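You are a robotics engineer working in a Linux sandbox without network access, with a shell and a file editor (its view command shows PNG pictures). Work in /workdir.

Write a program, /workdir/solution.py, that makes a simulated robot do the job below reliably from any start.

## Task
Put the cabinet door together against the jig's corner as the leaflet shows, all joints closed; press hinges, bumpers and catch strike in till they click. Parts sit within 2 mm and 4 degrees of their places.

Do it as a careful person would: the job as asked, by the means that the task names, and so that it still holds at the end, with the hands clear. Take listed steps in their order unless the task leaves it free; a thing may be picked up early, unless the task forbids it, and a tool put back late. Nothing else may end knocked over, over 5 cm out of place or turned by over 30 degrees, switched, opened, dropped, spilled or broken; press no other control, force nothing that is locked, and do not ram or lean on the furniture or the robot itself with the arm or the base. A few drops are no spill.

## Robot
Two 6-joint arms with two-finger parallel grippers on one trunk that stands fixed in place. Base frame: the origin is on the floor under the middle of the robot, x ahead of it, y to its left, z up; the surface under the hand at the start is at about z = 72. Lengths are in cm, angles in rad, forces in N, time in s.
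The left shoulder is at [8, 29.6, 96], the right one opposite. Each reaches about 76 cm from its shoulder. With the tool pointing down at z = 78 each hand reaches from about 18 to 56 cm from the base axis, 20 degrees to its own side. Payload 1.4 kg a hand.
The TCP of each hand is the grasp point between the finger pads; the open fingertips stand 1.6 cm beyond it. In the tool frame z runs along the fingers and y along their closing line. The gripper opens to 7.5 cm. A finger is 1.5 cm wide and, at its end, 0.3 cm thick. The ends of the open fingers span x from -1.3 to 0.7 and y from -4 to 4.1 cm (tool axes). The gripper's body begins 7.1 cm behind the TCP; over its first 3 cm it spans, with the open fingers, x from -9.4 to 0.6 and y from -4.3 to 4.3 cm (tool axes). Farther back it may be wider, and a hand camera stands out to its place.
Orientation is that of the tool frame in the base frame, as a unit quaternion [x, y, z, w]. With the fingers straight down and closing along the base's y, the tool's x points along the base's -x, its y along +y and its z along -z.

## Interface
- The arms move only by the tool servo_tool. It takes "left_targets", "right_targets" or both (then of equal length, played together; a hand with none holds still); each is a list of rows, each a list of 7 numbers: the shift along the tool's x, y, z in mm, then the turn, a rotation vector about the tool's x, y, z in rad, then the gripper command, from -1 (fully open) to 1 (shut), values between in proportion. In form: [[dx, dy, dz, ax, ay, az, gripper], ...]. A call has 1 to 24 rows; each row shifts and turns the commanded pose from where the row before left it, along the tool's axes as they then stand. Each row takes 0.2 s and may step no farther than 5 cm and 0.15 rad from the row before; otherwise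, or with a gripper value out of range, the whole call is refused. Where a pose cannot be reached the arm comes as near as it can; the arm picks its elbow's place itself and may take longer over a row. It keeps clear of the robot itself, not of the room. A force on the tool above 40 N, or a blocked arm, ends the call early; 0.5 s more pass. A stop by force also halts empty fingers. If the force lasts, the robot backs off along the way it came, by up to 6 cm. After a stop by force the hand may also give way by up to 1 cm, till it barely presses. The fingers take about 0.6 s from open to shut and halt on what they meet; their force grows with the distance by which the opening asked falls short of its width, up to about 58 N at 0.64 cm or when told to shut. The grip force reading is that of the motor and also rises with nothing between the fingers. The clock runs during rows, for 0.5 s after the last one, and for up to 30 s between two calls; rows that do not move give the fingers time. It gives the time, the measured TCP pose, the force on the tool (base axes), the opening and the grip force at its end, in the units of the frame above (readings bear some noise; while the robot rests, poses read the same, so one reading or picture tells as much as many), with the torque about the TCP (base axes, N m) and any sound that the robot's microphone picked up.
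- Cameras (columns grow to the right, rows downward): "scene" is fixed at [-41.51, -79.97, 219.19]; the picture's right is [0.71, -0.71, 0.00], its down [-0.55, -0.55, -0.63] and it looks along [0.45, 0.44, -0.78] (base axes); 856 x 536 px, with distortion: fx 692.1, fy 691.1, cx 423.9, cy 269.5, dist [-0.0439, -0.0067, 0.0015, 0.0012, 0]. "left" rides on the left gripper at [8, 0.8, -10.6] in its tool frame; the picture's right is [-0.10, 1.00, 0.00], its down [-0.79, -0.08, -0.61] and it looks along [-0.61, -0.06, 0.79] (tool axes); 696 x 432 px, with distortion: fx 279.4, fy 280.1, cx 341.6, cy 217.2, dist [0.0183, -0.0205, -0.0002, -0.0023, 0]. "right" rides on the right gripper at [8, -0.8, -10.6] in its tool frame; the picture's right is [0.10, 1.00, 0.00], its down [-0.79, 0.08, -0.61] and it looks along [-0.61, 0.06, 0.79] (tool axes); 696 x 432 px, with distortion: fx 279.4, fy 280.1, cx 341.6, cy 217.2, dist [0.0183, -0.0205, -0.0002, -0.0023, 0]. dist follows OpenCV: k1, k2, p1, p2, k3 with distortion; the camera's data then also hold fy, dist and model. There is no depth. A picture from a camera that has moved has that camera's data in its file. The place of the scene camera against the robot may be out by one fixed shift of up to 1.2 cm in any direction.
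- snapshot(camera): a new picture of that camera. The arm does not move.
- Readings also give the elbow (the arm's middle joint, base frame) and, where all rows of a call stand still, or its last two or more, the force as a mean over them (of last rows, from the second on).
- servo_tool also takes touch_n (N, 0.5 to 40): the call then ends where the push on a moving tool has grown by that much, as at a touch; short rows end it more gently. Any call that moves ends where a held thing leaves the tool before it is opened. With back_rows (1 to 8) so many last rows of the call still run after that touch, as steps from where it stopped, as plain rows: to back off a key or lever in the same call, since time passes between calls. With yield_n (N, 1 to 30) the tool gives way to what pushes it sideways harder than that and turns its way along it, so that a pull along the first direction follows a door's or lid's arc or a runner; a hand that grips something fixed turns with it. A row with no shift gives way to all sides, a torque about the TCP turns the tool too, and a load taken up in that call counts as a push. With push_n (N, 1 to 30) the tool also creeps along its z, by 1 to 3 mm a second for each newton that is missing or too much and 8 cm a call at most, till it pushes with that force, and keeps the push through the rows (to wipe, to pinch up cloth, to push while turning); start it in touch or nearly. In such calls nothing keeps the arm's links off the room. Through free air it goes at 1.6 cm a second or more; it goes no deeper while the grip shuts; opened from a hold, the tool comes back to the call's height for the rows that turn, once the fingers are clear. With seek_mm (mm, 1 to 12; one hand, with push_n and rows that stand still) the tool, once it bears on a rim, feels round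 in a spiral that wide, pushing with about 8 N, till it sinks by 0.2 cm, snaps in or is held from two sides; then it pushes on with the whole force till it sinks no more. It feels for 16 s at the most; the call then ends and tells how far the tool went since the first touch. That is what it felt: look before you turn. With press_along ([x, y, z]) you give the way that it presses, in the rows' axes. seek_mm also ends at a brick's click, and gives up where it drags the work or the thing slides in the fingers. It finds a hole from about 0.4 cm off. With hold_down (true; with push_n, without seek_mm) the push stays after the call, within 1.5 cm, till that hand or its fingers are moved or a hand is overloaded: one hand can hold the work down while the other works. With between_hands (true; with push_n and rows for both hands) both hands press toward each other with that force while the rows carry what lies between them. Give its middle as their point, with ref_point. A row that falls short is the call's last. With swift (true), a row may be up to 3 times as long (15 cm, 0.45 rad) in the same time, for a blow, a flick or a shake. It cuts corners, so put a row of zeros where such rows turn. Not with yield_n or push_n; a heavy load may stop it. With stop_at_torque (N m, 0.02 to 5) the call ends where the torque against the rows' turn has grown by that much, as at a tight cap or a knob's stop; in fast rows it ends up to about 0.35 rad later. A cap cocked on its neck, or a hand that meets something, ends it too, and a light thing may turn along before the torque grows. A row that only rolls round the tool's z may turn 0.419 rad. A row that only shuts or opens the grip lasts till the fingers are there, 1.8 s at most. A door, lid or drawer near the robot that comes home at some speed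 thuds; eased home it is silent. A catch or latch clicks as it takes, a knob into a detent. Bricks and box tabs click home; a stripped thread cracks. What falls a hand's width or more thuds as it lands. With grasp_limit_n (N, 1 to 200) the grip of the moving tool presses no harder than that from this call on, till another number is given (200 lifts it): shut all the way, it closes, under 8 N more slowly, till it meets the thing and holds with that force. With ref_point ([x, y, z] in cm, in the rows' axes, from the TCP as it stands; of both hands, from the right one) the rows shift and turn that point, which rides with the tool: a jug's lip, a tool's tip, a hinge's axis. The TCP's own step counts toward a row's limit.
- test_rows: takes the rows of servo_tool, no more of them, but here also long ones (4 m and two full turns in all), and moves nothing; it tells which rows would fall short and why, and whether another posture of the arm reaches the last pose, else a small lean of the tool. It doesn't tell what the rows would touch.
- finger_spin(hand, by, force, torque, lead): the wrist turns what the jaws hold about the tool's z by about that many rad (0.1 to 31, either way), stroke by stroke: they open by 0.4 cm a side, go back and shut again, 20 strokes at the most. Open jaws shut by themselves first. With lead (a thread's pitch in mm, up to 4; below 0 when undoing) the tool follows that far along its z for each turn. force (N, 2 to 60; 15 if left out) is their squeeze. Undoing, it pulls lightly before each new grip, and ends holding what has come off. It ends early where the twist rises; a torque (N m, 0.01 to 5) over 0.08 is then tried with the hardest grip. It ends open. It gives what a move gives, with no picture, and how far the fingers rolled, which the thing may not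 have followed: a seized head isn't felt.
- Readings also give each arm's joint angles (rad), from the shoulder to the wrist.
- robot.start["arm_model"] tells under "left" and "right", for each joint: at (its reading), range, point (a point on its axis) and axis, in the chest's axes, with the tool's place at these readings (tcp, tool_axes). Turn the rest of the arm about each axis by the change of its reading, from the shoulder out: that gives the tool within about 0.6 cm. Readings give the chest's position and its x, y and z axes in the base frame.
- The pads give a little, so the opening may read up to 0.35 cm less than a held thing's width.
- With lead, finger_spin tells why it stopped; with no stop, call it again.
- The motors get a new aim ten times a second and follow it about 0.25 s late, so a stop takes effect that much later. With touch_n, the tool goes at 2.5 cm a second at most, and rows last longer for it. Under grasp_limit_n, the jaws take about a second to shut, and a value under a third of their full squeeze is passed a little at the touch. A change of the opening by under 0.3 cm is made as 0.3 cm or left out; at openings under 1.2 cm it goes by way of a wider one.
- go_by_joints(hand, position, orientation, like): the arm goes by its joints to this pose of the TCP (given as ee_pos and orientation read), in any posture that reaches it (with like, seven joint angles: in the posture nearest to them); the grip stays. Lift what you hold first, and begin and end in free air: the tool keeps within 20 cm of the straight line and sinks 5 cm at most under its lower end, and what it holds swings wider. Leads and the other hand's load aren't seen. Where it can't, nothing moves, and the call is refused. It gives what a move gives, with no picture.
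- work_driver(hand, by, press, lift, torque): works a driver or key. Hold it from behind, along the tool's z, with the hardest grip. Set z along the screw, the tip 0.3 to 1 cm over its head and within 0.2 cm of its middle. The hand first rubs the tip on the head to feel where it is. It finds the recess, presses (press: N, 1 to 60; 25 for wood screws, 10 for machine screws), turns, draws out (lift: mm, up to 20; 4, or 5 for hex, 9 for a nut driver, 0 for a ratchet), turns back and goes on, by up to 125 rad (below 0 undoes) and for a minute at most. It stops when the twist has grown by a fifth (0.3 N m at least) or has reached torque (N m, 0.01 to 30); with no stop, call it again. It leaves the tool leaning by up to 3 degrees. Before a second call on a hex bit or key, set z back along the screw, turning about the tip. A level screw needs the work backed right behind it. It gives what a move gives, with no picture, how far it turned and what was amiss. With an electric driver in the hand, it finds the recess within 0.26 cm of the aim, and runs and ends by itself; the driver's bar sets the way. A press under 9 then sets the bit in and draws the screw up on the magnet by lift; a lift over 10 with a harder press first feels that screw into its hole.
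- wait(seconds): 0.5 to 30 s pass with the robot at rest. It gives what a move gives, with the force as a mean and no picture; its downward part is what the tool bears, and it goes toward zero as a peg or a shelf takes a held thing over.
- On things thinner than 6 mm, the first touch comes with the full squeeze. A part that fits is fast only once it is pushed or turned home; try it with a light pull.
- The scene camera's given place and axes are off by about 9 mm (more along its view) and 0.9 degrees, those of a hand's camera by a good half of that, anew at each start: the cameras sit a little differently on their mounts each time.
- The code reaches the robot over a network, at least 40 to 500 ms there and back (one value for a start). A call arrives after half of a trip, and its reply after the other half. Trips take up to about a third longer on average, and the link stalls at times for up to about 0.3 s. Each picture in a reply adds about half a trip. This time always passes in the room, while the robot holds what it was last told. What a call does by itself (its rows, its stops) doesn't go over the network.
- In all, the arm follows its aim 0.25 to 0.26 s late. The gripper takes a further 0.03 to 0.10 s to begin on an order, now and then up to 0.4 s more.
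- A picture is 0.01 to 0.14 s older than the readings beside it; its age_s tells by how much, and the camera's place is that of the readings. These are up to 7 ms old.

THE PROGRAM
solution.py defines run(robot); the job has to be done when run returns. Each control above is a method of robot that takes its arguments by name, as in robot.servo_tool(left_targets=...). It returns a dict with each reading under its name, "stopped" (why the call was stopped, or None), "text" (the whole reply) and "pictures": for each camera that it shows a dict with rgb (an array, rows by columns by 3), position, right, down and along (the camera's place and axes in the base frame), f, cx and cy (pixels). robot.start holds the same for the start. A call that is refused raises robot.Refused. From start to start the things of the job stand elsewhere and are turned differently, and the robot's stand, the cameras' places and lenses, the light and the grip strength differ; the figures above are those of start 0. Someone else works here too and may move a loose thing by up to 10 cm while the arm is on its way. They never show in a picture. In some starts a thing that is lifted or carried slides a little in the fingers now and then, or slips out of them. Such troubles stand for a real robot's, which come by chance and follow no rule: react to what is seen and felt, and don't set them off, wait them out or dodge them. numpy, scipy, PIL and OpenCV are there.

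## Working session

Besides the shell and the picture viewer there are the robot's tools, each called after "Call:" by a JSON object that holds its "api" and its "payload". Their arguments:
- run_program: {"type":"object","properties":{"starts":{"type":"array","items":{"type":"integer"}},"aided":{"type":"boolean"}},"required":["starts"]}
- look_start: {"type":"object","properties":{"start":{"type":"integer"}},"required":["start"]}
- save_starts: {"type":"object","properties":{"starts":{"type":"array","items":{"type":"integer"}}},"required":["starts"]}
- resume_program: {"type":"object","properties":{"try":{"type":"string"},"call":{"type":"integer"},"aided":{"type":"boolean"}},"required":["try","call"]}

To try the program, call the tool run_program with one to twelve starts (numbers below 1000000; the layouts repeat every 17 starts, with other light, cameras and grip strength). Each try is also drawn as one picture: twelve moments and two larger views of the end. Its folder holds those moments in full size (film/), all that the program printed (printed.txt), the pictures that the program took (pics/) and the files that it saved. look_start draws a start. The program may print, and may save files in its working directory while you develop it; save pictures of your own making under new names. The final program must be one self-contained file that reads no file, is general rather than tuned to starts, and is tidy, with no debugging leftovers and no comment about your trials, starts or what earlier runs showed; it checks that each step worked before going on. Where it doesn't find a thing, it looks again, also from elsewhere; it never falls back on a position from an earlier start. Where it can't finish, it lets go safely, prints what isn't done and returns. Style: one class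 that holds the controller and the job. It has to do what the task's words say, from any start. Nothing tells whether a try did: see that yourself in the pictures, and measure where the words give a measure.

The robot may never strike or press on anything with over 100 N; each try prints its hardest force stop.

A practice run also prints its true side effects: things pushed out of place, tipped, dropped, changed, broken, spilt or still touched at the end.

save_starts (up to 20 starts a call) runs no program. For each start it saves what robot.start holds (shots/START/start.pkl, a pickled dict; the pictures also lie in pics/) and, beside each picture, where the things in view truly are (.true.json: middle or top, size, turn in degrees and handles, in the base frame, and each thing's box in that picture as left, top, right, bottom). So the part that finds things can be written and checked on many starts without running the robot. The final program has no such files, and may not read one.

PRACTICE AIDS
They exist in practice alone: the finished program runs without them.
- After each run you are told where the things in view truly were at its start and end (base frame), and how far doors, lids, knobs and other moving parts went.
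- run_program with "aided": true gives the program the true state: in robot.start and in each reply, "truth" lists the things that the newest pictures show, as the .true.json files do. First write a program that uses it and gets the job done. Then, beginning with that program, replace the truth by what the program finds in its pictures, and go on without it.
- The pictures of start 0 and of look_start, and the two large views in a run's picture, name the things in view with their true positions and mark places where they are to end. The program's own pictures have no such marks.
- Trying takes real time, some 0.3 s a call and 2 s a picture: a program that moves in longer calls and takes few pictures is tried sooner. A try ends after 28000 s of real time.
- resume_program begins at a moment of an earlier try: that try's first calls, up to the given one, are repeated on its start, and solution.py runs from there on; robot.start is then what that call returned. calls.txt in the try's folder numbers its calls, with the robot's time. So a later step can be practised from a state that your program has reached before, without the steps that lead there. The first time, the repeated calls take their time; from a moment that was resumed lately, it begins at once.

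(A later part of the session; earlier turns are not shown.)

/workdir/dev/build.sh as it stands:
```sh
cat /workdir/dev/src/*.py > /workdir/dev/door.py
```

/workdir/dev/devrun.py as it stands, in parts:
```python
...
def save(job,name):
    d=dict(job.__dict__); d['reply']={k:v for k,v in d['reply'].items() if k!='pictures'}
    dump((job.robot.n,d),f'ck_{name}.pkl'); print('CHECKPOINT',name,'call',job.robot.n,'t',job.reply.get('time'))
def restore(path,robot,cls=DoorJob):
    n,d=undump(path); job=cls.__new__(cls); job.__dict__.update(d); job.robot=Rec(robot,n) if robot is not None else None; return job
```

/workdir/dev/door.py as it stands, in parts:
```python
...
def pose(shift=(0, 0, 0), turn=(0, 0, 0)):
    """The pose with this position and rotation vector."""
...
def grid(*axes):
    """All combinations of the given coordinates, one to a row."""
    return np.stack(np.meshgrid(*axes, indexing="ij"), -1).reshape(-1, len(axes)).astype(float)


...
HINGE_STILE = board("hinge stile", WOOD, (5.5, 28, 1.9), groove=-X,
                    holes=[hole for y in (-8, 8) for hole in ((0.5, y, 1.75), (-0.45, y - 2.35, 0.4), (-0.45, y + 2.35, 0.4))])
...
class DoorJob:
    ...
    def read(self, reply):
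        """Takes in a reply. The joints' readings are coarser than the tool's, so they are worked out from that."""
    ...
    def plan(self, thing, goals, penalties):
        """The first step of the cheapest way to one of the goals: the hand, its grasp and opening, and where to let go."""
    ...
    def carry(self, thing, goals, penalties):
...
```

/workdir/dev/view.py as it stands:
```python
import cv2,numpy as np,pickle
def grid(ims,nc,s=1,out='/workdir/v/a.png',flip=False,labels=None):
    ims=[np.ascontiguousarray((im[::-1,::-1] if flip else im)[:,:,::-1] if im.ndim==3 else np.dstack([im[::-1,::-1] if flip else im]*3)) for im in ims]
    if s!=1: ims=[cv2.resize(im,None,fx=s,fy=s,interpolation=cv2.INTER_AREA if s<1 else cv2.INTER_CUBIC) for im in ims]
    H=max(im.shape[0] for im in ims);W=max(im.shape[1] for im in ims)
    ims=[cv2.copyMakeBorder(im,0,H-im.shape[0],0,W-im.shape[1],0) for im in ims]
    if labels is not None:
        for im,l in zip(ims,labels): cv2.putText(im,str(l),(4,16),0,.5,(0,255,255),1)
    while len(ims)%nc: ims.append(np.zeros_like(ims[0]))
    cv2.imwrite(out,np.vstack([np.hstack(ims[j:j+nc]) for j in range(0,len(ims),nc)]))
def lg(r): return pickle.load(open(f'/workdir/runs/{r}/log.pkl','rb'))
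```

```bash
cd /workdir; cat dev/src/30_find.py dev/src/40_plan.py
```

```text
# ---------------------------------------------------------------- finding parts

CELL, MAP_LOW, MAP_HIGH = 0.125, np.array([-40, -90]), np.array([30, 50])


def overhead(views, colour, points):
    """The likeness to a material at these points, as a mean over the views; the nearer ones count more."""
    total, weights = np.zeros((2, *points.shape[:-1]), np.float32)
    for view in views:
        spots, seen = project(view, points)
        weight = 1 / ((points[seen] - np.float32(view.pose[:3, 3])) ** 2).sum(1)
        total[seen] += weight * likeness(sample(view.tones, spots[seen]), colour)
        weights[seen] += weight
    return total / (weights + 1e-5)


def footprint(image, low, cell, pieces, value=1):
    """Fills in the plan of convex pieces on a map that begins at low."""
    for piece in pieces:
        outline = cv2.convexHull(np.round((piece[:, 1::-1] - low[::-1]) / cell * 16).astype(np.int32))
        cv2.fillConvexPoly(image, outline, value, shift=4)
    return image


def placed(kind, frame):
    return [apply(frame, piece) for piece in kind.pieces]


def standing_out(likely, plan):
    """For each place of the plan on the map, how much likelier its inside is than a band round it."""
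    band = cv2.dilate(plan, np.ones((3, 3)), iterations=4) - plan
    return cv2.matchTemplate(likely, plan / plan.sum() - band / band.sum(), cv2.TM_CCORR)


def proposals(kind, views, low, high, level, known, count):
    """Rough poses, the best first and none on a known thing, at which the kind's plan stands out from its surroundings."""
    radius = length(kind.points).max()
    cell = np.clip(radius / 25, 0.15, 0.3)
    size = int(radius / cell) + 8
    height = level + (2 * kind.half[2] if kind.rims is not None else np.ptp(kind.points[:, 0]) / 2)
    points = plane(low - size * cell, high + size * cell, cell, height)
    likely = overhead(views, kind.colour, points)
    taken = [piece for thing in known for piece in placed(thing.kind, thing.pose)[-2 if thing.kind is JIG else 0:]]
    footprint(likely, low - size * cell, cell, taken, 0)
    points = points[size:-size, size:-size]
    frames = [pose(level * Z) @ turned(Z, heading) @ rest for rest in kind.rests
              for heading in np.linspace(0, 360, int(8 * radius) + 4, False)]
    best, which = np.full(points.shape[:2], -1.0), np.zeros(points.shape[:2], int)
    for index, frame in enumerate(frames):
        pieces = placed(kind, frame)[:1 if kind.rims is not None else None]
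        plan = footprint(np.zeros((2 * size + 1,) * 2, np.float32), np.full(2, -size * cell), cell, pieces)
        score = standing_out(likely, plan)
        which[score > best] = index
        best = np.maximum(best, score)
    found = []
    for _ in range(count):
        at = np.unravel_index(best.argmax(), best.shape)
        found.append(pose(points[at] * [1, 1, 0]) @ frames[which[at]])
        best[length(points - points[at]) < max(1.5, np.ptp(kind.points[:, :2], axis=0).min())] = -1
    return found


def best_views(views, kind, frame, count=4):
    """The views that show the most of a part, and the largest."""
    def worth(view):
        return project(view, apply(frame, kind.points))[1].mean() ** 2 / length(view.pose[:3, 3] - frame[:3, 3])

    return sorted(views, key=worth, reverse=True)[:count]


def overlap(kind, frame, views):
    """From 0 to 1, how nearly the part's outline at this pose covers a patch of its material and no more."""
    both, either = 0, 1e-3
    for view in views:
        local = inv(view.pose) @ frame
        scale = view.lens[0, 0] / length(local[:3, 3])
        inside = paint(np.zeros_like(view.clear), view, placed(kind, local), 1)
        near = paint(inside.copy(), view, placed(kind, local), 1, round(0.7 * scale)) & view.clear > 0
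        likely, inside = likeness(view.tones[near], kind.colour), inside[near]
        both += likely @ inside / scale
        either += np.maximum(likely, inside).sum() / scale
    return both / either


def marks_seen(kind, frame, views):
    """From 0 to 1, how much darker the board's holes and groove look than the wood beside them."""
    spots, steps, normals = np.moveaxis(kind.marks, 1, 0)
    darker = [0.15]
    for view in views:
        facing = (unit(apply(inv(frame), [view.pose[:3, 3]]) - spots) * normals).sum(1) > 0.35
        pixel, seen = project(view, apply(frame, [spots, spots + steps, spots - steps]))
        dark, *beside = sample(view.tones, pixel)[..., 0] + 1.0
        darker += list((1 - dark / np.mean(beside, 0))[facing & seen.all(0)])
    return np.mean(np.clip(darker, 0, 0.4)) / 0.4


def find_jig(views):
    """The jig's pose in the frame of the views, by its dark plate."""
    best, middle = (-1, None), pose([13.25, 15.25, 0])
    for level in (71.8, 72.6, 73.4):
        points = plane([5, -45], [80, 60], 0.3, level)
        likely = np.pad(overhead(views, PLATE, points), 80)
        for frame in turned(Z, np.arange(-30, 31, 2)) @ middle:
            plan, low = np.zeros((161, 161), np.float32), np.full(2, -24)
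            footprint(plan, low, 0.3, [apply(frame, box((-26.5, 0), (-30.5, 0), (0, 0)))])
            score = standing_out(likely, footprint(plan, low, 0.3, apply(frame, STRIPS), 0))
            if score.max() > best[0]:
                best = score.max(), pose(points.reshape(-1, 3)[score.argmax()]) @ frame
    return best_fit(JIG, pose(grid(*[[-0.4, 0.4]] * 3)) @ best[1], views, loose(1, 0.6, 0, 2), 0.8)


def find_wall(views):
    """The x at which the bench ends."""
    points = plane([5, -62], [40, 30], 0.25, BENCH)
    return points[(np.percentile(overhead(views, TABLE, points), 85, axis=1) > 0.5).sum(), 0, 0]


def clutter(views, things, wall):
    """A height map of whatever dark or metal stands on the bench: what no two pictures see past."""
    points = plane(MAP_LOW, MAP_HIGH, 2 * CELL, BENCH)
    inside = (points[..., 0] > -28) & (points[..., 0] < wall - 0.8) & (points[..., 1] < 30)
    verdicts = []
    for view in views:
        solid = np.maximum(likeness(view.tones, METAL), likeness(view.tones, RUBBER)) > 0.4
        white = [piece for thing in things if thing.kind.colour == WHITE for piece in placed(thing.kind, thing.pose)]
        white.append(grid([wall], view.pose[1, 3] + np.linspace(-90, 90, 19), [BENCH, 10, 30]))
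        unclear = paint(np.zeros_like(view.clear), view, [apply(inv(view.pose), piece) for piece in white], 1, margin=2)
        verdicts.append(np.where(solid, 1 - unclear, 2).astype(np.uint8) * view.clear)
    heights = np.full(inside.shape, BENCH, np.float32)
    for level in np.arange(0.2, 12, 0.5):
        column = np.float32(points[inside] * [1, 1, 0] + level * Z)
        votes = np.array([sample(verdict, project(view, column)[0], cv2.INTER_NEAREST) * project(view, column)[1]
                          for view, verdict in zip(views, verdicts)])
        solid, free = (votes == 1).sum(0), (votes == 2).sum(0)
        inside[inside] = (solid >= 2) & (free < np.maximum(2, solid / 3))
        heights[inside] = level + 0.5
    heights[inside] = 30
    return heights.repeat(2, 0).repeat(2, 1)


def judged(kind, guesses, views, freedom, reach):
    """The best of the poses fitted from these guesses, with its score: about 1 for the real thing, below 0.5 for none."""
    fits = []
    for guess in guesses:
        nearest = best_views(views, kind, guess, 6)
        frame, share = fit_edges(kind, guess, nearest, freedom, reach)
        if kind.rims is None:
            share *= 1.5 * overlap(kind, frame, nearest)
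        elif len(kind.marks):
            share *= 0.55 + 0.55 * marks_seen(kind, frame, nearest)
        fits.append((frame, share))
    return max(fits, key=lambda fit: fit[1])


def exposed(thing, relief):
    """The thing's kind without those rims that lie against or under something else."""
    if thing.kind.rims is None:
        return thing.kind
    points = apply(thing.pose, thing.kind.rims[:, 0])
    return SimpleNamespace(**{**vars(thing.kind), "rims": thing.kind.rims[points[:, 2] > under(relief, points)[:, 2] + 0.1]})
# ---------------------------------------------------------------- room to move

RADII = np.array([0, 0.125, 0.25, 0.5, 1, 2], np.float32)
ATTITUDES = aimed(0, 0, 0, *grid(np.arange(-180, 180, 15), np.arange(-45, 61, 15), np.arange(-45, 46, 15)).T)


def raise_map(heights, thing):
    """Raises a height map to the thing's upper faces."""
    for piece, faces in zip(placed(thing.kind, thing.pose), thing.kind.faces):
        first, last = (np.clip((ends[:2] - MAP_LOW) / CELL + 1, 0, heights.shape).astype(int)
                       for ends in (piece.min(0) - CELL, piece.max(0)))
        patch = heights[first[0]:last[0], first[1]:last[1]]
        faces = faces @ inv(thing.pose)
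        slopes = np.where(faces[:, 2] < 0, np.minimum(faces[:, 2], -1e-3), np.maximum(faces[:, 2], 1e-3))
        places = MAP_LOW + CELL * grid(*map(np.arange, first, last))
        levels = -(places @ faces[:, :2].T + faces[:, 3] - 0.02) / slopes
        top, bottom = levels[:, slopes > 0].min(1), levels[:, slopes < 0].max(1)
        np.maximum(patch, np.where(top >= bottom, top - 0.02, BENCH).reshape(patch.shape), out=patch, casting="unsafe")


def grown(heights):
    """The height map with everything on it made wider by each of RADII."""
    discs = [cv2.getStructuringElement(cv2.MORPH_ELLIPSE, (2 * round(radius / CELL) + 1,) * 2) for radius in RADII]
    return np.stack([cv2.dilate(heights, disc) for disc in discs], -1)


def under(relief, points):
    cells = np.clip(np.round((points[..., :2] - MAP_LOW) / CELL).astype(int), 0, np.array(relief.shape[:2]) - 1)
    return relief[cells[..., 0], cells[..., 1]]


def gaps(relief, points):
    """How far points are from what the map shows. Height counts double, as it is the better known."""
    return np.minimum(RADII, 2 * (points[..., 2:].astype(np.float32) - under(relief, points))).max(-1)


def gripper_points(opening):
    """Points on the gripper and its wrist, and how many times more room than the fingertips each of them wants."""
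    levels = [1.6, 1.25, 0.9, 0.3, -0.4, -1, -1.6, -2.4, -3.5, -4.7, -6]
    sections = np.column_stack([np.interp(levels, FINGER[::-1, 0], column[::-1]) for column in FINGER.T])
    points = np.concatenate([
        *finger_points(opening, sections, np.linspace(0, 1, 4)),
        grid(np.linspace(-9.4, 0.6, 5), np.linspace(-4.3, 4.3, 5), [-7.1]), box((-9.4, 0.6), (-4.3, 4.3), (-10.1, -10)),
        box((6.5, 9.8), (-2.2, 2.2), (-13, -9.3)), lathe([(4.5, -14), (4.5, -19)], WRIST[0], sides=8)])
    return points, np.interp(points[:, 2], [-7, 0], [4, 1])


def room(arm, relief, tools, opening, load=None):
    """The room round the gripper at these poses, by its tightest point; below zero if the arm cannot get there."""
    points, wants = gripper_points(opening)
    if load is not None:
        points, wants = np.concatenate([points, load]), np.r_[wants, np.full(len(load), 2)]
    flat, base = tools.reshape(-1, 4, 4), pose(arm.state[24:27], arm.state[27:30])
    result = np.full(len(flat), -1.0)
    reached = np.flatnonzero(slack(true_joints(arm, flat)) > 0.06)
    for batch in np.array_split(reached, len(reached) // 500 + 1):
        world = apply(flat[batch], points)
        x, y, z = np.moveaxis(apply(inv(base), world), -1, 0)
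        trunk = np.maximum(x - 14, np.minimum(84 - z, np.hypot(x, y) - 14))
        result[batch] = (np.minimum(gaps(relief, world), trunk) / wants).min(1)
    return result.reshape(tools.shape[:-2])


def strain(arm, tools):
    """A cost for postures near the joints' limits or across the trunk."""
    joints = true_joints(arm, tools)
    return 0.1 / np.maximum(slack(joints), 0.01) + 3 * np.maximum(joints[..., 0] - 0.9, 0)


def awkwardness(arm, relief, tools, opening, hover=2.5):
    """The cost of working at these poses, coming straight down to them; infinite where that cannot be done."""
    clear = room(arm, relief, tools, opening)
    fine = (clear > 0.1) & (slack(true_joints(arm, pose(hover * Z) @ tools)) > 0.04)
    return np.where(fine, 0.5 / np.maximum(clear, 0.1) + strain(arm, tools), np.inf)


def route(arm, relief, goal, load):
    """The lowest way through free air to the goal, as poses to go to in turn."""
    def clearance(stops):
        path = np.concatenate([between(arm, *pair, np.linspace(0, 1, 25)) for pair in zip(stops, stops[1:])])
        ends = np.minimum(length(path[:, :3, 3] - stops[0][:3, 3]), length(path[:, :3, 3] - goal[:3, 3]))
        return (room(arm, relief, path, arm.opening, load) - np.minimum(0.45, 0.2 * ends - 0.3)).min()

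    ways = [[arm.tool, goal]]
    for back, up in sorted(grid([0, 3, 7, 12], [0, 2, 4, 7, 11, 16]).tolist(), key=sum)[1:]:
        level = min(arm.tool[2, 3], goal[2, 3]) + up
        ways.append([arm.tool, *(pose([-back, 0, max(level - end[2, 3], 0)]) @ end for end in (arm.tool, goal)), goal])
    return next((way for way in ways if clearance(way) >= 0), None) or max(ways, key=clearance)


# ---------------------------------------------------------------- grasps

def lowest(tools, opening=0):
    """How far the fingers reach down from the TCP."""
    return (finger_points(opening).reshape(-1, 3) @ np.swapaxes(tools[..., :3, :3], -1, -2))[..., 2].min(-1)


def board_grasps(kind):
    """Tool poses in a board's frame with the fingers on its long sides, and what each costs."""
    depths, spans = ([0.7], [0, 1.5, 3]) if kind is PLANK else ([0.62, 1.4], np.array([0, 0.15, 0.3]) * kind.half.max())
    flip, pitch, depth, shift = grid([0, 180], np.arange(-45, 56, 7.5), depths, np.unique([spans, np.negative(spans)])).T
    tools = aimed(0, 0, 0, flip, pitch)
    tools[:, 0, 3] = shift - apply(tools, [[-0.15, 0, 1.3]])[:, 0, 0]
    tools[:, 2, 3] = kind.half[2] - depth - lowest(tools)
    costs = np.abs(shift) / 2 + (pitch / 30) ** 2 / depth + 1 / depth
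    return turned(Z, 0 if kind is RAIL else 90) @ tools, costs, 2 * kind.half[:2].min()


def outline(kind):
    """Points all round a thing, close enough together to check its room by."""
    if kind.rims is None:
        return kind.points[::3]
    counts = np.ceil(kind.half[:2] * 1.5).astype(int) + 1
    bottom = grid(*(np.linspace(-half, half, count) for half, count in zip(kind.half, counts)), [-kind.half[2]])
    return np.concatenate([kind.points, bottom[(np.abs(bottom[:, :2]) > kind.half[:2] - 0.01).any(1)]])
```

```bash
cd /workdir; cat dev/src/50_class.py dev/src/60_handle.py dev/src/99_run.py
```

```text
# ---------------------------------------------------------------- the job

# Where the left hand looks from at first (x, y, z, yaw, pitch, lean); the right one does the same 50 cm to the right.
SURVEY = np.array([[30, 50, 86, 15, -8, 0], [45, 50, 87, 0, 25, 0], [40, 44, 86, -50, 10, 0], [30, 36, 92, -10, -20, 25],
                   [45, 28, 90, 0, 15, 0], [42, 20, 86, 40, 35, 0], [46, 12, 88, -15, 20, -20], [32, 12, 87, -65, -10, 0],
                   [28, 22, 88, 0, -22, 0], [36, 30, 88, 65, -5, 0], [40, 38, 86, -15, 42, -15]])
BENCH_LOW, BENCH_HIGH = np.array([-28, -67]), np.array([20, 31])


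class DoorJob:
    def __init__(self, robot):
        self.robot = robot
        self.arms = self.left, self.right = [SimpleNamespace(
            hand=hand, state=np.r_[JOINT_ERRORS.ravel(), np.zeros(12)], mount=drawn_mount(hand), bench=None, joints=None,
            drift=np.zeros(6), lead=np.zeros(6), trim=np.zeros(6), asked=FULL_OPENING, held=None, grasp=None, parked=False)
            for hand in HANDS]
        self.read(robot.start)
        for arm in self.arms:
            arm.command = arm.reading
        self.things, self.clutter = [], None

    # ------------------------------------------------------------ controller

    def read(self, reply):
        """Takes in a reply. The joints' readings are coarser than the tool's, so they are worked out from that."""
        for arm in self.arms:
            hand = arm.hand
            reading = pose(reply[f"{hand}_ee_pos"], Rotation.from_quat(reply[f"{hand}_orientation"]).as_rotvec())
            by_joints = forward(hand, np.delete(reply[f"{hand}_joint angles"], 2))[-1]
            arm.reading = nudged(reading, twist_between(reading, by_joints) * np.repeat([0, 0.5], 3))
            joints = inverse(hand, arm.reading)
            if arm.joints is not None:
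                arm.drift = np.clip(arm.drift + (joints - arm.joints) / 0.004, -1, 1)
            arm.joints, arm.terms = joints, error_terms(hand, joints, arm.drift)
            arm.tool = true_frames(hand, arm.state, joints, arm.terms)[-1]
            arm.opening = reply[f"{hand}_opening"]
            if arm.held:
                arm.held.pose = arm.tool @ inv(arm.grasp)
        self.reply = reply

    def play(self, *moves, **options):
        """Plays paths of commanded poses, given as (arm, path); true if nothing stopped them."""
        rows = {}
        for arm, path in moves:
            steps = inv(np.concatenate([[arm.command], path[:-1]])) @ path
            grip = np.full(len(path), 1 - 2 * arm.asked / FULL_OPENING)
            rows[f"{arm.hand}_targets"] = np.column_stack([10 * steps[:, :3, 3], rotvec(steps), grip]).tolist()
        for first in range(0, len(path), 24):
            self.read(self.robot.servo_tool(**{key: part[first:first + 24] for key, part in rows.items()}, **options))
            if self.reply["stopped"]:
                break
        for arm, path in moves:
            lost = self.reply["stopped"] or length(arm.reading[:3, 3] - path[-1, :3, 3]) > 4
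            arm.command = arm.reading if lost else path[-1]
        return not self.reply["stopped"]

    def commands(self, arm, path):
        """What to command so that the tool truly follows a path: each joint is led by its friction."""
        joints = true_joints(arm, path)
        joints -= (error_terms(arm.hand, joints, arm.drift) * arm.state[:18].reshape(3, 6)).sum(1)
        for step, target in zip(np.diff(joints, axis=0), joints[1:]):
            arm.lead = np.clip(arm.lead + 3 * step, -FRICTION, FRICTION)
            target += arm.lead + arm.trim
        return forward(arm.hand, joints[1:])[:, -1]

    def move(self, *ways, pace=4.0, **options):
        """Moves each arm through its true poses, given as (arm, pose, ...), at so many cm a row; true unless stopped."""
        paths = [[arm.tool] for arm, *_ in ways]
        for leg in range(1, len(ways[0])):
            for count in itertools.count(1):
                parts = [between(way[0], path[-1], way[leg], eased(count)) for way, path in zip(ways, paths)]
                steps = np.concatenate([inv(part[:-1]) @ part[1:] for part in parts])
                if length(steps[:, :3, 3]).max() <= pace and length(rotvec(steps)).max() <= min(0.12, pace / 15):
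                    break
            for path, part in zip(paths, parts):
                path.extend(part[1:])
        moves = [(way[0], self.commands(way[0], np.array(path))) for way, path in zip(ways, paths)]
        for arm, _ in moves:
            arm.parked = False
        return self.play(*((arm, reachable_steps(arm.command, path)) for arm, path in moves), **options)

    def settle(self, arm, goal, tolerance=0.08):
        """Corrects a free arm till its tool is at the goal; returns how far off it stays."""
        for _ in range(6):
            error = twist_between(arm.tool, goal)
            if length(error * np.repeat([1, 5], 3)) < tolerance or length(error[:3]) > 1.5:
                break
            arm.trim = np.clip(arm.trim + 0.8 * (true_joints(arm, goal) - true_joints(arm, arm.tool)), -0.03, 0.03)
            self.move((arm, goal))
        return length(arm.tool[:3, 3] - goal[:3, 3])

    def set_fingers(self, opening, *arms, **options):
        for arm in arms:
            arm.asked = float(np.clip(opening, 0, FULL_OPENING))
        self.play(*((arm, np.array([arm.command] * 3)) for arm in arms), **options)

    def snapshot(self, arm):
        picture = self.robot.snapshot(camera=arm.hand)["pictures"][arm.hand]
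        lens = np.array([[picture["f"], 0, picture["cx"] - 0.5], [0, picture["fy"], picture["cy"] - 0.5], [0, 0, 1]])
        view = SimpleNamespace(hand=arm.hand, rgb=picture["rgb"], lens=lens, distortion=np.array(picture["dist"], float),
                               joints=arm.joints, terms=arm.terms, opening=arm.opening, pose=arm.tool @ arm.mount)
        view.clear = clear_of_gripper(view, arm.mount)
        if arm.bench is not None:
            view.tones = toned(view.rgb, arm.bench)
        return view

    # ------------------------------------------------------------ calibration and survey

    def calibrate(self):
        """Finds each camera's mount, each arm's errors, and the jig, whose frame is the world from here on."""
        self.move((self.left, aimed(40, 40, 104, 0, 68)), (self.right, aimed(40, -25, 104, 0, 68)))
        fingers, views = ({hand: [] for hand in HANDS} for _ in range(2))
        for next_opening in (4, 0):
            for arm in self.arms:
                fingers[arm.hand].append(self.snapshot(arm))
            self.set_fingers(next_opening, *self.arms)
        for arm in self.arms:
            arm.state[18:24] = mount_from_fingers(arm.hand, fingers[arm.hand])[0]
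            arm.mount = nudged(drawn_mount(arm.hand), arm.state[18:24])
        for stand in SURVEY:
            self.move((self.left, aimed(*stand)), (self.right, aimed(*stand - [0, 50, 0, 0, 0, 0])))
            for arm in self.arms:
                views[arm.hand].append(self.snapshot(arm))
        for arm in self.arms:
            own = arm.views = views[arm.hand]
            arm.prior, arm.information = calibration(own, arm.state[18:24], 73)
            for view, camera in zip(own, modelled_cameras(own, arm.prior)[0]):
                view.pose = camera
            side = 25 * HANDS[arm.hand]
            arm.bench = bench_tone(own, plane([25, side - 30], [62, side + 30], 0.7, 72))
            for view in own:
                view.tones = toned(view.rgb, arm.bench)
            jig, share = find_jig(own)
            if share < 0.5:
                raise RuntimeError("the jig isn't seen")
            arm.prior[24:30] = np.r_[inv(jig)[:3, 3], rotvec(inv(jig))]
            arm.information[24:30, 24:30] = np.diag(np.repeat([1, 0.015], 3) ** -2)
            self.register(arm, [(JIG, np.eye(4), np.zeros((0, 6)))])

    def register(self, arm, things):
        state = registration(arm.views, arm.prior, arm.information, things)
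        arm.state, arm.mount = state[:30], nudged(drawn_mount(arm.hand), state[18:24])
        self.read(self.reply)

    def survey(self):
        """Finds the boards and whatever is in the way, and lets the boards improve the calibration."""
        views = self.left.views + self.right.views
        leaflet = best_fit(LEAFLET, pose(grid([2], [-13, -11.5, -10], [BENCH])), views, loose(0.3, 0, 0, 1), 1)[0]
        self.things = [SimpleNamespace(kind=kind, pose=frame, fixed=True) for kind, frame in ((JIG, np.eye(4)), (LEAFLET, leaflet))]
        for kind in (HINGE_STILE, CATCH_STILE, RAIL, RAIL, PLANK, PLANK, PLANK, BLOCK):
            frame, score = self.spot(kind, views, BENCH_LOW, BENCH_HIGH)
            if score > 0.4:
                self.things.append(SimpleNamespace(kind=kind, pose=frame, fixed=kind is BLOCK))
        for arm in self.arms:
            near = [thing for thing in self.things[2:] if (thing.pose[1, 3] > 0) == (arm is self.left)]
            self.register(arm, [(JIG, np.eye(4), np.zeros((0, 6)))] + [
                (thing.kind, thing.pose, self.freedom(thing.kind)) for thing in near])
        wall = find_wall(views)
        self.clutter = clutter(views, self.things, wall)
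        self.clutter[round((wall - MAP_LOW[0]) / CELL):] = 60

    @staticmethod
    def freedom(kind):
        return loose(0.6, 0.4, 8, 3) if kind is PLANK else loose(0.6, 0, 0, 4)

    def spot(self, kind, views, low, high):
        guesses = proposals(kind, views, low, high, 0.2 if kind is PLANK else BENCH, self.things, 3)
        guesses = [guess @ flip for guess in guesses for flip in turned(Z, [0, 180][:2 // len(kind.turns)])]
        return judged(kind, guesses, views, self.freedom(kind), 0.8)

    # ------------------------------------------------------------ moving about and looking

    def relief(self, *without):
        """The height map of the bench, as grown() gives it, without these things and those in the hands."""
        heights = self.clutter.copy()
        for thing in self.things:
            if not any(thing is other for other in (*without, self.left.held, self.right.held)):
                raise_map(heights, thing)
        return grown(heights)

    def travel(self, arm, goal):
        """Takes a hand through free air to a pose, with the other one out of its way."""
        other = self.right if arm is self.left else self.left
        if not other.parked:
            side = HANDS[other.hand]
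            self.go(other, pose(other.state[24:27], other.state[27:30]) @ aimed(26, 50 * side, 92, 35 * side))
            other.parked = True
        self.go(arm, goal)

    def go(self, arm, goal):
        load = apply(inv(arm.grasp), outline(arm.held.kind)) if arm.held else None
        if not self.move((arm, *route(arm, self.relief(), goal, load)[1:]), pace=2.5 if arm.held else 4):
            raise RuntimeError(f"the {arm.hand} hand was {self.reply['stopped']}")

    def look(self, point, distance, count=1):
        """Pictures of a point from about this distance, from as steeply above as can be, each from another side."""
        relief, views = self.relief(), []
        stands = pose(point) @ ATTITUDES @ pose(-np.array([8, 0, -10.6]) - distance * np.array([-0.33, 0, 0.944]))
        sights = apply(ATTITUDES, [[-0.33, 0, 0.944]])[:, 0]
        rays_back = point + 0.5 * Z - sights[:, None] * np.arange(1, 12)[:, None]
        costs = 8 * (1 + sights[:, 2]) + 3 * (under(relief, rays_back)[..., 0] > rays_back[..., 2]).any(1)
        costs = costs + [np.where(room(arm, relief, stands, arm.opening) > 0.4, strain(arm, stands), np.inf) for arm in self.arms]
        for _ in range(count):
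            effort = [np.abs(true_joints(arm, stands) - arm.joints).max(1) / 2 + arm.parked for arm in self.arms]
            side, best = np.unravel_index((costs + effort).argmin(), costs.shape)
            if np.isinf(costs[side, best]):
                break
            self.travel(self.arms[side], stands[best])
            views.append(self.snapshot(self.arms[side]))
            costs += 6 * np.exp(-(length(sights - sights[best]) / 0.5) ** 2)
        return views

    def confirm(self, thing, views, reach=0.6, freedom=None):
        """Fits a thing to new pictures near where it is thought to be; true if it is there."""
        kind = exposed(thing, self.relief(thing))
        frame, share = fit_edges(kind, thing.pose, views, self.freedom(thing.kind) if freedom is None else freedom, reach)
        self.note("confirm", thing.kind.name, round(share, 2), twist_between(thing.pose, frame), frame[:3, 3])
        if share > 0.55:
            thing.pose = frame
        return share > 0.55

    def note(self, *words):
        print(f"[{self.reply['time']:.0f}]", *words)

    # ------------------------------------------------------------ carrying

    def stages(self, thing, relief):
        """Poses at which the thing could be put down for a new grip: on flat, free places that both hands reach."""
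        radius = length(thing.kind.points[:, :2]).max()
        frames = turned(Z, np.arange(0, 360, 30))[:, None] @ thing.kind.rests
        places = grid(np.arange(-24, 0, 2.5), np.arange(-55, 26, 2.5), [0])
        places[:, 2] = under(relief, places)[:, 0]
        places = places[(places[:, 2] <= 0.01) & (under(relief, places)[:, 5] < places[:, 2] + 0.7)]
        poses = (pose(places)[:, None, None] @ frames).reshape(len(places), -1, 4, 4)
        ground = under(relief, apply(poses, outline(thing.kind))) - places[:, 2, None, None, None]
        fits = (ground[..., 3].max(-1) < 0.05) & (ground[..., 0].min(-1) > -0.05) & (apply(poses, thing.kind.points)[..., 0].min(-1) > -29)
        chosen, worth = [], fits.mean(1) - 0.01 * length(places - [-16, -18, 0])
        for _ in range(6):
            best = worth.argmax()
            chosen.append(poses[best][fits[best]])
            worth[length(places - places[best]) < max(9, radius)] = -9
        return np.concatenate(chosen)

    def plan(self, thing, goals, penalties):
        """The first step of the cheapest way to one of the goals: the hand, its grasp and opening, and where to let go."""
        grasps, costs, width = board_grasps(thing.kind)
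        relief, around = self.relief(thing), self.relief()
        goals, penalties = (goals[:, None] @ thing.kind.turns).reshape(-1, 4, 4), np.repeat(penalties, len(thing.kind.turns))
        openings = np.minimum(width + np.array([0.6, 1.1, 1.9]), FULL_OPENING)
        takes = np.array([[awkwardness(arm, around, thing.pose @ grasps, opening) for opening in openings] for arm in self.arms])
        first = np.where([room(arm, relief, thing.pose @ grasps, width) > 0 for arm in self.arms], takes.min(1) + costs, np.inf)
        stops, remaining = goals, penalties
        holds = np.array([awkwardness(arm, relief, goals[:, None] @ grasps, width + 0.35) for arm in self.arms])
        if (first[:, None] + holds + remaining[:, None]).min() > 12:
            stages = self.stages(thing, relief)
            between_holds = np.array([awkwardness(arm, relief, stages[:, None] @ grasps, width + 1.1) for arm in self.arms])
            stops, holds = np.concatenate([goals, stages]), np.concatenate([holds, between_holds], 1)
            remaining = np.r_[penalties, np.full(len(stages), np.inf)]
            for _ in range(3):
                onward = (holds + remaining[:, None]).min(1) + costs
                remaining[len(goals):] = (between_holds + onward[:, None]).min((0, 2)) + 6
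        total = first[:, None] + holds + remaining[:, None]
        side, stop, grasp = np.unravel_index(total.argmin(), total.shape)
        self.note("plan", thing.kind.name, self.arms[side].hand, "cost", total.min().round(1), first[side, grasp].round(1), "stop", stop, "of", len(goals), stops[stop][:3, 3],
                  "tool z", (thing.pose @ grasps[grasp])[:3, 2], "at", grasps[grasp][:3, 3])
        if np.isinf(total.min()):
            return None
        return SimpleNamespace(arm=self.arms[side], grasp=grasps[grasp], width=width, release=stops[stop],
                               opening=openings[takes[side, :, grasp].argmin()], last=stop < len(goals))

    def descend(self, arm, goal, height):
        """Brings the tool straight down to the goal, correcting it at this height; returns how far off it stays."""
        self.move((arm, pose(height * Z) @ goal), pace=1)
        self.settle(arm, pose(height * Z) @ goal)
        self.move((arm, goal), pace=0.4)
        return length(arm.tool[:3, 3] - goal[:3, 3])

    def hover(self, arm, tool, height):
        """The pose this high over another, or as high as the arm gets."""
        poses = pose(np.linspace(height, 2, 8)[:, None] * Z) @ tool
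        return poses[np.argmax(slack(true_joints(arm, poses)) > 0.04)]

    def pick(self, thing, step):
        """Takes a thing as planned; false if it had moved or isn't in the fingers."""
        arm, before = step.arm, thing.pose
        self.set_fingers(step.opening, arm)
        self.travel(arm, self.hover(arm, thing.pose @ step.grasp, 5))
        if not self.confirm(thing, [self.snapshot(arm)]) or length(thing.pose[:3, 3] - before[:3, 3]) > 0.5:
            return False
        tool = thing.pose @ step.grasp
        depth = apply(thing.pose, thing.kind.points)[:, 2].max() - tool[2, 3] - lowest(tool)
        off = self.descend(arm, tool, min(depth, 1.5) + 0.4)
        self.note(" down", twist_between(tool, arm.tool))
        off = self.settle(arm, tool) if off < 0.35 else off
        self.note(" settled", twist_between(tool, arm.tool))
        self.set_fingers(0, arm)
        self.note(" closed", arm.opening, self.reply[f"{arm.hand}_finger_force"], twist_between(tool, arm.tool))
        arm.held, arm.grasp = thing, inv(thing.pose) @ arm.tool
        self.move((arm, self.hover(arm, arm.tool, 4)), pace=1)
        return self.check_grasp(arm)

    def check_grasp(self, arm):
        """Measures how the thing lies in the fingers; false if it isn't there."""
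        thing, axes = arm.held, np.kron(np.eye(2), arm.tool[:3, :3].T)
        found = self.confirm(thing, [self.snapshot(arm)], 0.6, np.diag([0.4, 0.1, 0.4, 0.01, 0.1, 0.01]) @ axes)
        arm.grasp = inv(thing.pose) @ arm.tool
        self.note(" in hand", found, arm.opening, arm.grasp[:3, 3])
        return found

    def put(self, step):
        arm = step.arm
        self.travel(arm, self.hover(arm, step.release @ arm.grasp, 3))
        self.check_grasp(arm)
        tool = step.release @ arm.grasp
        self.descend(arm, pose(-0.15 * Z) @ tool, 1.5)
        self.note(" put", twist_between(tool, arm.tool))
        thing, arm.held = arm.held, None
        self.set_fingers(step.width + 0.45, arm)
        self.move((arm, self.hover(arm, arm.tool, 5)), pace=1)
        thing.pose = step.release
        return self.confirm(thing, [self.snapshot(arm)])

    def carry(self, thing, goals, penalties):
        for _ in range(6):
            step = self.plan(thing, goals, penalties)
            if self.pick(thing, step):
                self.put(step)
                if step.last:
                    return
        raise RuntimeError("carry")

    # ------------------------------------------------------------ pushing

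    def push(self, thing, goal, way, beyond):
        """Pushes a board along x or y with the shut fingertips, aiming this far beyond where its goal stops it."""
        kind, relief, around = thing.kind, self.relief(thing), self.relief()
        along = way @ goal[:3, :3]
        piece = min(kind.pieces, key=lambda piece: (piece @ along).min())
        middle = piece.mean(0)
        face = middle - along * (middle @ along - (piece @ along).min())
        start, end = (apply(frame, [face])[0] for frame in (thing.pose, goal))
        tips = apply(ATTITUDES, gripper_points(0)[0][:176])
        tips[..., 2] += 0.3 - tips[..., 2].min(1, keepdims=True)
        ahead = np.where(tips[..., 2] < apply(thing.pose, piece)[:, 2].max() + 0.1, tips @ way, -9)
        lead, touching = ahead.max(1), ahead > ahead.max(1, keepdims=True) - 0.05
        side = np.cross(Z, way)
        aside = (tips @ side * touching).sum(1) / touching.sum(1)
        width = np.where(touching, tips @ side - aside[:, None], 0).max(1)
        tools = pose(start * [1, 1, 0] - np.outer(lead, way) - np.outer(aside, side) + np.outer(0.3 - lowest(ATTITUDES), Z)) @ ATTITUDES
        travel = (end - start) @ way
        starts, ends = pose(-0.7 * way) @ tools, pose(travel * way) @ tools
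        costs = np.array([awkwardness(arm, around, starts, 0) + awkwardness(arm, relief, pose(-0.8 * way) @ ends, 0, 1) + 2 * arm.parked
                          + np.abs(true_joints(arm, starts) - arm.joints).max(1) / 2 for arm in self.arms])
        costs += 4 * (1 + ATTITUDES[:, 2, 2]) - 2 * width
        hand, best = np.unravel_index(costs.argmin(), costs.shape)
        if np.isinf(costs[hand, best]):
            raise RuntimeError(f"no hand can push the {kind.name}")
        arm = self.arms[hand]
        self.set_fingers(0, arm)
        self.travel(arm, self.hover(arm, starts[best], 3))
        self.descend(arm, starts[best], 0.6)
        self.note(" push", kind.name, way, arm.hand, "cost", costs.min().round(1), "tool", ATTITUDES[best][:3, 2], ATTITUDES[best][:3, 0], "travel %.2f" % travel, twist_between(starts[best], arm.tool)[:3])
        self.move((arm, pose(beyond * way) @ ends[best]), pace=0.4)
        self.note(" pushed", twist_between(ends[best], arm.tool), self.reply[f"{arm.hand}_ft_force"], self.reply["stopped"])
        reached = min((arm.tool - tools[best])[:3, 3] @ way, travel)
        thing.pose = pose(reached * way) @ thing.pose
        back = pose(-0.5 * way) @ arm.tool
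        self.move((arm, back, self.hover(arm, back, 4)), pace=1)
        return arm


def run(robot):
    DoorJob(robot).run()
```

View /workdir/start0/pics/000_scene.png

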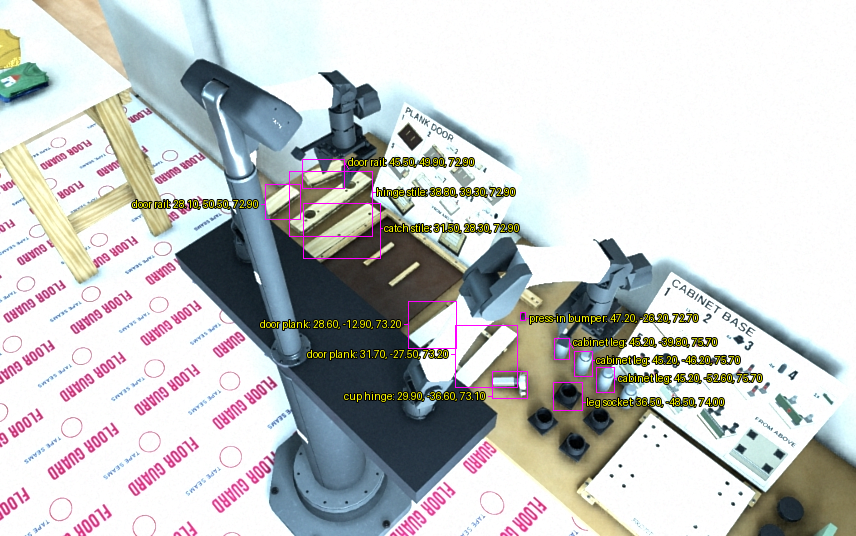

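```bash
cd /workdir; cat dev/d2.py dev/data.py dev/g3.py; ls runs/009_start13 runs/009_start13/pics | head -60; cat runs/009_start13/printed.txt; cat runs/009_start7/printed.txt
```

```text
from data import *
CORN={0:(45,23.5),1:(55,18.5),2:(55,18.5),3:(60,18.5),4:(50,13.5),7:(50,13.5),5:(45,28.5),6:(45,13.5),8:(50,28.5),9:(50,28.5),10:(55,33.5),11:(45,33.5),12:(50,23.5),13:(50,23.5),14:(50,23.5),15:(50,33.5),16:(50,23.5)}
def jv(i):
    E=pickle.load(open('/workdir/dev/eq.pkl','rb'));A=calibrated(f'007_start{i}');out=[]
    for h in HANDS:
        V=[v for v in A if v.hand==h and v.tag=='survey'];b=bench_tone(V,plane([25,25*HANDS[h]-30],[62,25*HANDS[h]+30],.7,72))
        for v,P in zip(V,E[i,h]['eq'][2]): v.pose=pose([-CORN[i][0],-CORN[i][1],-72.6])@P;v.tones=toned(v.rgb,b);v.b=b
        out+=V
    return out
KN={'hinge stile':HINGE_STILE,'catch stile':CATCH_STILE,'door rail':RAIL,'door plank':PLANK,'cup hinge':HINGE,'press-in bumper':BUMPER,'catch strike':STRIKE}
def jt(i): return [(KN[t['name']],np.array(t['centre'])-[CORN[i][0]+1.35,CORN[i][1]+.35,72.6],t) for t in truth(i) if t['name'] in KN]
import os; os.environ['OPENBLAS_NUM_THREADS']='1'
from door import *
import pickle,glob,time,sys,json
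from view import grid as show
cv2.setNumThreads(1)
np.set_printoptions(precision=3,suppress=True,linewidth=220)
JI=[0,1,3,4,5,6]
def read_joints(r,h):
    T=pose(r[h+'_ee_pos'],Rotation.from_quat(r[h+'_orientation']).as_rotvec())
    F=forward(h,np.array(r[h+'_joint angles'])[JI])[-1]
    return inverse(h,nudged(T,twist_between(T,F)*[0,0,0,.5,.5,.5]))
def mkview(h,pic,r,drift,tag):
    q=read_joints(r,h)
    v=SimpleNamespace(hand=h,rgb=pic['rgb'],lens=np.array([[pic['f'],0,pic['cx']-.5],[0,pic['fy'],pic['cy']-.5],[0,0,1]]),distortion=np.array(pic['dist'],float),joints=q,terms=error_terms(h,q,drift),opening=r[h+'_opening'],tag=tag)
    v.pose=forward(h,q)[-1]@drawn_mount(h); return v
def load(run):
    d=f'/workdir/runs/{run}';V=[]
    if os.path.exists(d+'/calls.pkl'):
        st,log=pickle.load(open(d+'/calls.pkl','rb'));files={h:iter(sorted(glob.glob(f'{d}/pics/*_{h}.png'),key=lambda f:int(os.path.basename(f).split('_')[0]))[1:]) for h in HANDS};last=st;drift={h:np.zeros(6) for h in HANDS}
        for j,(n,kw,r,tag) in enumerate(log):
            if n=='snapshot':
                h=kw['camera'];pic=dict(r['pictures'][h]);pic['rgb']=cv2.imread(next(files[h]))[:,:,::-1].copy();V.append(mkview(h,pic,last,drift[h],tag))
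            elif 'left_ee_pos' in r:
                for h in HANDS: drift[h]=np.clip(drift[h]+(read_joints(r,h)-read_joints(last,h))/.004,-1,1)
                last=r
    else:
        L=pickle.load(open(d+'/log.pkl','rb'));qp={}
        for s in L['shots']:
            h=s['hand'];q=read_joints(s['read'],h);V.append(mkview(h,s['pic'],s['read'],np.clip((q-qp.get(h,q))/.004,-1,1),s['tag']));qp[h]=q
    return V
def cal(run,tags=None):
    V=load(run);out={};P={}
    for h in HANDS:
        t=time.time();m,e=mount_from_fingers(h,[v for v in V if v.hand==h and v.tag=='finger' and v.opening>3]);M=nudged(drawn_mount(h),m)
        I=[i for i,v in enumerate(V) if v.hand==h and (v.tag not in('finger','grip') if tags is None else v.tag in tags)];S=[V[i] for i in I]
        for v in S: v.clear=clear_of_gripper(v,M);v.pose=forward(h,v.joints)[-1]@M
        x,mis=calibration(S,m,np.r_[.015,.015,.02,.0007,.0007,.001],73.);out[h]=x;P.update(zip(I,modelled_cameras(S,x)[0]))
        print(run,h,'fing %.2f mis %.2f t %.1f'%(e,mis,time.time()-t),np.degrees(x[:6]).round(2),np.degrees(x[12:18]).round(2))
    pickle.dump((out,P),open(f'/workdir/runs/{run}/cal.pkl','wb'))
def calibrated(run):
    V=load(run);x,P=pickle.load(open(f'/workdir/runs/{run}/cal.pkl','rb'))
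    for i,v in enumerate(V):
        y=x[v.hand];v.mount=nudged(drawn_mount(v.hand),y[18:24]);v.clear=clear_of_gripper(v,v.mount)
        v.model=forward(v.hand,v.joints+(v.terms*y[:18].reshape(3,6)).sum(0))[-1]@v.mount;v.pose=P.get(i,v.model)
    return V
if __name__=='__main__':
    for r in sys.argv[1:]: cal(r)
def truth(i):
    th={}
    for k in (i%17,i%17+17):
      for c in ('scene','left','right'):
        for t in json.load(open(f'/workdir/shots/{k}/pics/000_{c}.true.json'))['things']:
            th[(t['name'],tuple(np.round(t['centre'])))]=t
    return [t for k,t in sorted(th.items())]
def draw(v,shape,T,im=None,col=(255,0,0),s=1):
    im=cv2.resize(v.rgb,None,fx=s,fy=s,interpolation=cv2.INTER_CUBIC) if im is None else im
    e=silhouette(v,shape.pieces,inv(v.pose)@T) if shape.rims is None else shape.rims
    sp,ok=project(v,apply(T,e[:,0]))
    for p in (sp[ok]+.5)*s-.5: cv2.circle(im,tuple(np.round(p*4).astype(int)),4,col,-1,shift=2)
    return im
from d2 import *
def lv(i):
    A={}
    for h in HANDS:
        S,x,inf=pickle.load(open(f'/workdir/dev/cache/s{i}{h}.pkl','rb'));x,P=pickle.load(open(f'/workdir/dev/cache/j{i}{h}.pkl','rb'))
        for v,p in zip(S,P): v.pose=p
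        A[h]=S,x,inf
    return A
low,high=np.array([-28,-67.]),np.array([20,31.])
if __name__=='__main__':
  for i in map(int,sys.argv[1:]):
    A=lv(i);V=A['left'][0]+A['right'][0];T=jt(i);print('== layout',i)
    for kind,n,lev,fr in((HINGE_STILE,3,BENCH,loose(.6,0,0,3)),(CATCH_STILE,3,BENCH,loose(.6,0,0,3)),(RAIL,5,BENCH,loose(.6,0,0,5)),(PLANK,5,.2,loose(.6,.4,8,3)),(BLOCK,4,BENCH,loose(.6,0,0,3))):
        t0=time.time();P=proposals(kind,V,low,high,lev,n);t1=time.time();out=[]
        for g in P:
            S=best_views(V,kind,g,5);R=[]
            for flip in (0,180):
                f,sh=fit_edges(kind,g@turned(Z,flip),S,fr,.8);R.append((marks_seen(kind,f,best_views(V,kind,g,8)) if len(kind.marks) else 0,sh,f))
            R.sort(key=lambda r:-r[0]);m,sh,f=R[0];o=overlap(kind,f,S);c=f[:3,3]
            d=min([(length((c-cc)[:2]),k.name,tuple(c-cc),t['yaw'],t['tilt']) for k,cc,t in T])
            out.append((o*sh,'%s %.2f %.2f m%.2f/%.2f'%(d[1][:7]+'(%.2f,%.2f,%.2f y%.1f t%d/%d)'%(*d[2],(np.degrees(np.arctan2(f[1,0],f[0,0]))-d[3])%360,np.degrees(np.arccos(f[2,2].clip(0,1))),d[4]) if d[0]<2.5 else '(%.1f,%.1f)'%tuple(c[:2]),sh,o,m,R[1][0])))
        print(kind.name,'%.1f'%(time.time()-t0),' | '.join(s for _,s in sorted(out,reverse=True)[:4 if kind is PLANK else 3 if kind is RAIL else 2]))
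runs/009_start13:
calls.txt
ck_cal.pkl
film
film.png
pics
printed.txt
solution.py

runs/009_start13/pics:
000_left.json
000_left.png
000_right.json
000_right.png
000_scene.json
000_scene.png
002_left.json
002_left.png
003_right.json
003_right.png
006_left.json
006_left.png
007_right.json
007_right.png
011_left.json
011_left.png
012_right.json
012_right.png
014_left.json
014_left.png
015_right.json
015_right.png
018_left.json
018_left.png
019_right.json
019_right.png
021_left.json
021_left.png
022_right.json
022_right.png
025_left.json
025_left.png
026_right.json
026_right.png
028_left.json
028_left.png
029_right.json
029_right.png
032_left.json
032_left.png
033_right.json
033_right.png
035_left.json
035_left.png
036_right.json
036_right.png
039_left.json
039_left.png
040_right.json
040_right.png
jig [0. 0. 0.]
leaflet [  2.13 -11.52  -0.6 ]
hinge stile [-14.69  14.83   0.35]
catch stile [-14.52   6.64   0.35]
rail [-20.58  23.89   0.35]
plank [-14.87 -54.55   0.82]
plank [-16.71 -37.49   0.73]
plank [-16.27 -43.69   0.89]
block [  6.   -44.53   0.15]
CHECKPOINT cal call 41 t 71.3
jig [0. 0. 0.]
leaflet [  2.16 -11.51  -0.6 ]
hinge stile [-11.09  16.8    0.35]
catch stile [-14.22   7.2    0.35]
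rail [-21.4   25.58   0.35]
rail [ 2.28 27.56  0.35]
plank [-18.42 -50.48   0.8 ]
plank [-15.91 -42.83   0.76]
plank [-17.72 -35.52   0.73]
block [  5.92 -44.46   0.15]
CHECKPOINT cal call 41 t 69.7
```

```bash
cd /workdir; sh dev/build.sh; cat > solution.py <<'E'
import sys; sys.path.insert(0,'/workdir/dev')
from devrun import *
def run(robot):
    j=restore('/workdir/runs/009_start7/ck_cal.pkl',robot); j.read(robot.start)
    t=[t for t in j.things if t.kind is HINGE_STILE][0]
    goals=pose(grid([-7.5,-9,-11],[-14.6],[1.57]))
    t0=time.process_time()
    j.carry(t,goals,np.array([0,.3,.8]))
    print('cpu',time.process_time()-t0)
    j.read(j.robot.wait(seconds=.5));save(j,'a')
E
cat > dev/p1.py <<'E'
from devrun import *
for k in (7,13):
    j=restore(f'/workdir/runs/009_start{k}/ck_cal.pkl',None)
    t=[t for t in j.things if t.kind is HINGE_STILE][0]
    print(t.pose)
    goals=pose(grid([-7.5,-9,-11],[-14.6],[1.57]))
    t0=time.time(); s=j.plan(t,goals,np.array([0,.3,.8])); print(time.time()-t0, s.opening,s.last)
E
cd dev; python p1.py
```

```text
[[  0.02  -1.     0.   -11.09]
 [  1.     0.02   0.    16.8 ]
 [  0.     0.     1.     0.35]
 [  0.     0.     0.     1.  ]]
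[70] plan hinge stile left cost 3.0 1.9 stop 0 of 3 [ -7.5  -14.6    1.57] tool z [ 0.13 -0.   -0.99] at [0.   0.32 1.21]
0.48258423805236816 6.6 True
[[ -0.05  -1.     0.   -14.69]
 [  1.    -0.05   0.    14.83]
 [  0.     0.     1.     0.35]
 [  0.     0.     0.     1.  ]]
[71] plan hinge stile left cost 3.0 1.8 stop 0 of 3 [ -7.5  -14.6    1.57] tool z [ 0.  0. -1.] at [0.   0.15 1.15]
0.36232638359069824 7.4 True
```

Call:
{"api": "resume_program", "payload": {"try": "009_start7", "call": 41}}

```text
start 7: the program ran to its end; ended at 105 s after 27 calls; force stops 0; side effects: none; picture: runs/010_start7/film.png
truly, at the start (base frame, cm): hinge stile middle [40.6, 30.8, 72.9], turned -1.0 degrees; catch stile middle [37.5, 21.2, 72.9], turned -179.0 degrees; door rail middle [30.2, 39.6, 72.9], turned -101.0 degrees; door rail middle [54.0, 41.6, 72.9], turned -90.0 degrees; door plank middle [34.0, -21.6, 73.2], turned 4.0 degrees; door plank middle [35.8, -28.9, 73.2], turned 4.0 degrees; door plank middle [33.3, -36.6, 73.2], turned -4.0 degrees; cup hinge middle [52.1, -35.3, 73.1], turned 18.0 degrees; cup hinge middle [59.2, -45.1, 73.1], turned 178.0 degrees; press-in bumper middle [38.7, -44.2, 72.7], turned -24.0 degrees; catch strike middle [51.4, -28.1, 72.9], turned -115.0 degrees; press-in bumper middle [65.3, -31.5, 72.7], turned -179.0 degrees; leg socket middle [32.5, -58.5, 74.0], turned -97.0 degrees; leg socket middle [41.5, -58.5, 74.0], turned -82.0 degrees; leg socket middle [32.5, -67.5, 74.0], turned -85.0 degrees; leg socket middle [41.5, -67.5, 74.0], turned -93.0 degrees
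truly, at the end (base frame, cm): hinge stile middle [44.1, -0.5, 74.2], turned -90.0 degrees; catch stile middle [37.5, 21.2, 72.9], turned -179.0 degrees; door rail middle [30.2, 39.6, 72.9], turned -101.0 degrees; door rail middle [54.0, 41.6, 72.9], turned -90.0 degrees; door plank middle [34.0, -21.6, 73.2], turned 4.0 degrees; door plank middle [35.8, -28.9, 73.2], turned 4.0 degrees; door plank middle [33.3, -36.6, 73.2], turned -4.0 degrees; cup hinge middle [52.1, -35.3, 73.1], turned 18.0 degrees; cup hinge middle [59.2, -45.1, 73.1], turned 178.0 degrees; press-in bumper middle [38.7, -44.2, 72.7], turned -24.0 degrees; catch strike middle [51.4, -28.1, 72.9], turned -115.0 degrees; press-in bumper middle [65.3, -31.5, 72.7], turned -179.0 degrees; door leaflet middle [63.4, 2.5, 85.3], turned -90.0 degrees; leg socket middle [32.5, -58.5, 74.0], turned -97.0 degrees; leg socket middle [41.5, -58.5, 74.0], turned -82.0 degrees; leg socket middle [32.5, -67.5, 74.0], turned -85.0 degrees
[70] plan hinge stile left cost 3.0 1.9 stop 0 of 3 [ -7.5  -14.6    1.57] tool z [ 0.13 -0.   -0.99] at [0.   0.32 1.21]
[78] confirm hinge stile 0.97 [-0.03 -0.04  0.    0.    0.   -0.  ] [-11.12  16.77   0.35]
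[84]  down [-0.19 -0.   -0.12  0.   -0.    0.  ]
[85]  settled [ 0.02  0.04 -0.03  0.    0.   -0.01]
[86]  closed 5.47 51.0 [ 0.07  0.05 -0.02  0.    0.   -0.01]
[88] confirm hinge stile 0.96 [ 0.12  0.06  0.    0.    0.   -0.  ] [-11.12  16.83   4.06]
[88]  in hand True 5.47 [-0.01  0.38  1.19]
[93] confirm hinge stile 0.92 [ 0. -0.  0.  0. -0. -0.] [ -7.64 -14.33   4.05]
[93]  in hand True 5.47 [-0.01  0.38  1.18]
[101]  put [-0.05  0.05  0.22  0.    0.01 -0.  ]
[104] confirm hinge stile 0.94 [-0.1  -0.02  0.    0.    0.   -0.  ] [ -7.6  -14.62   1.57]
cpu 2.821173137
CHECKPOINT a call 68 t 105.4
```

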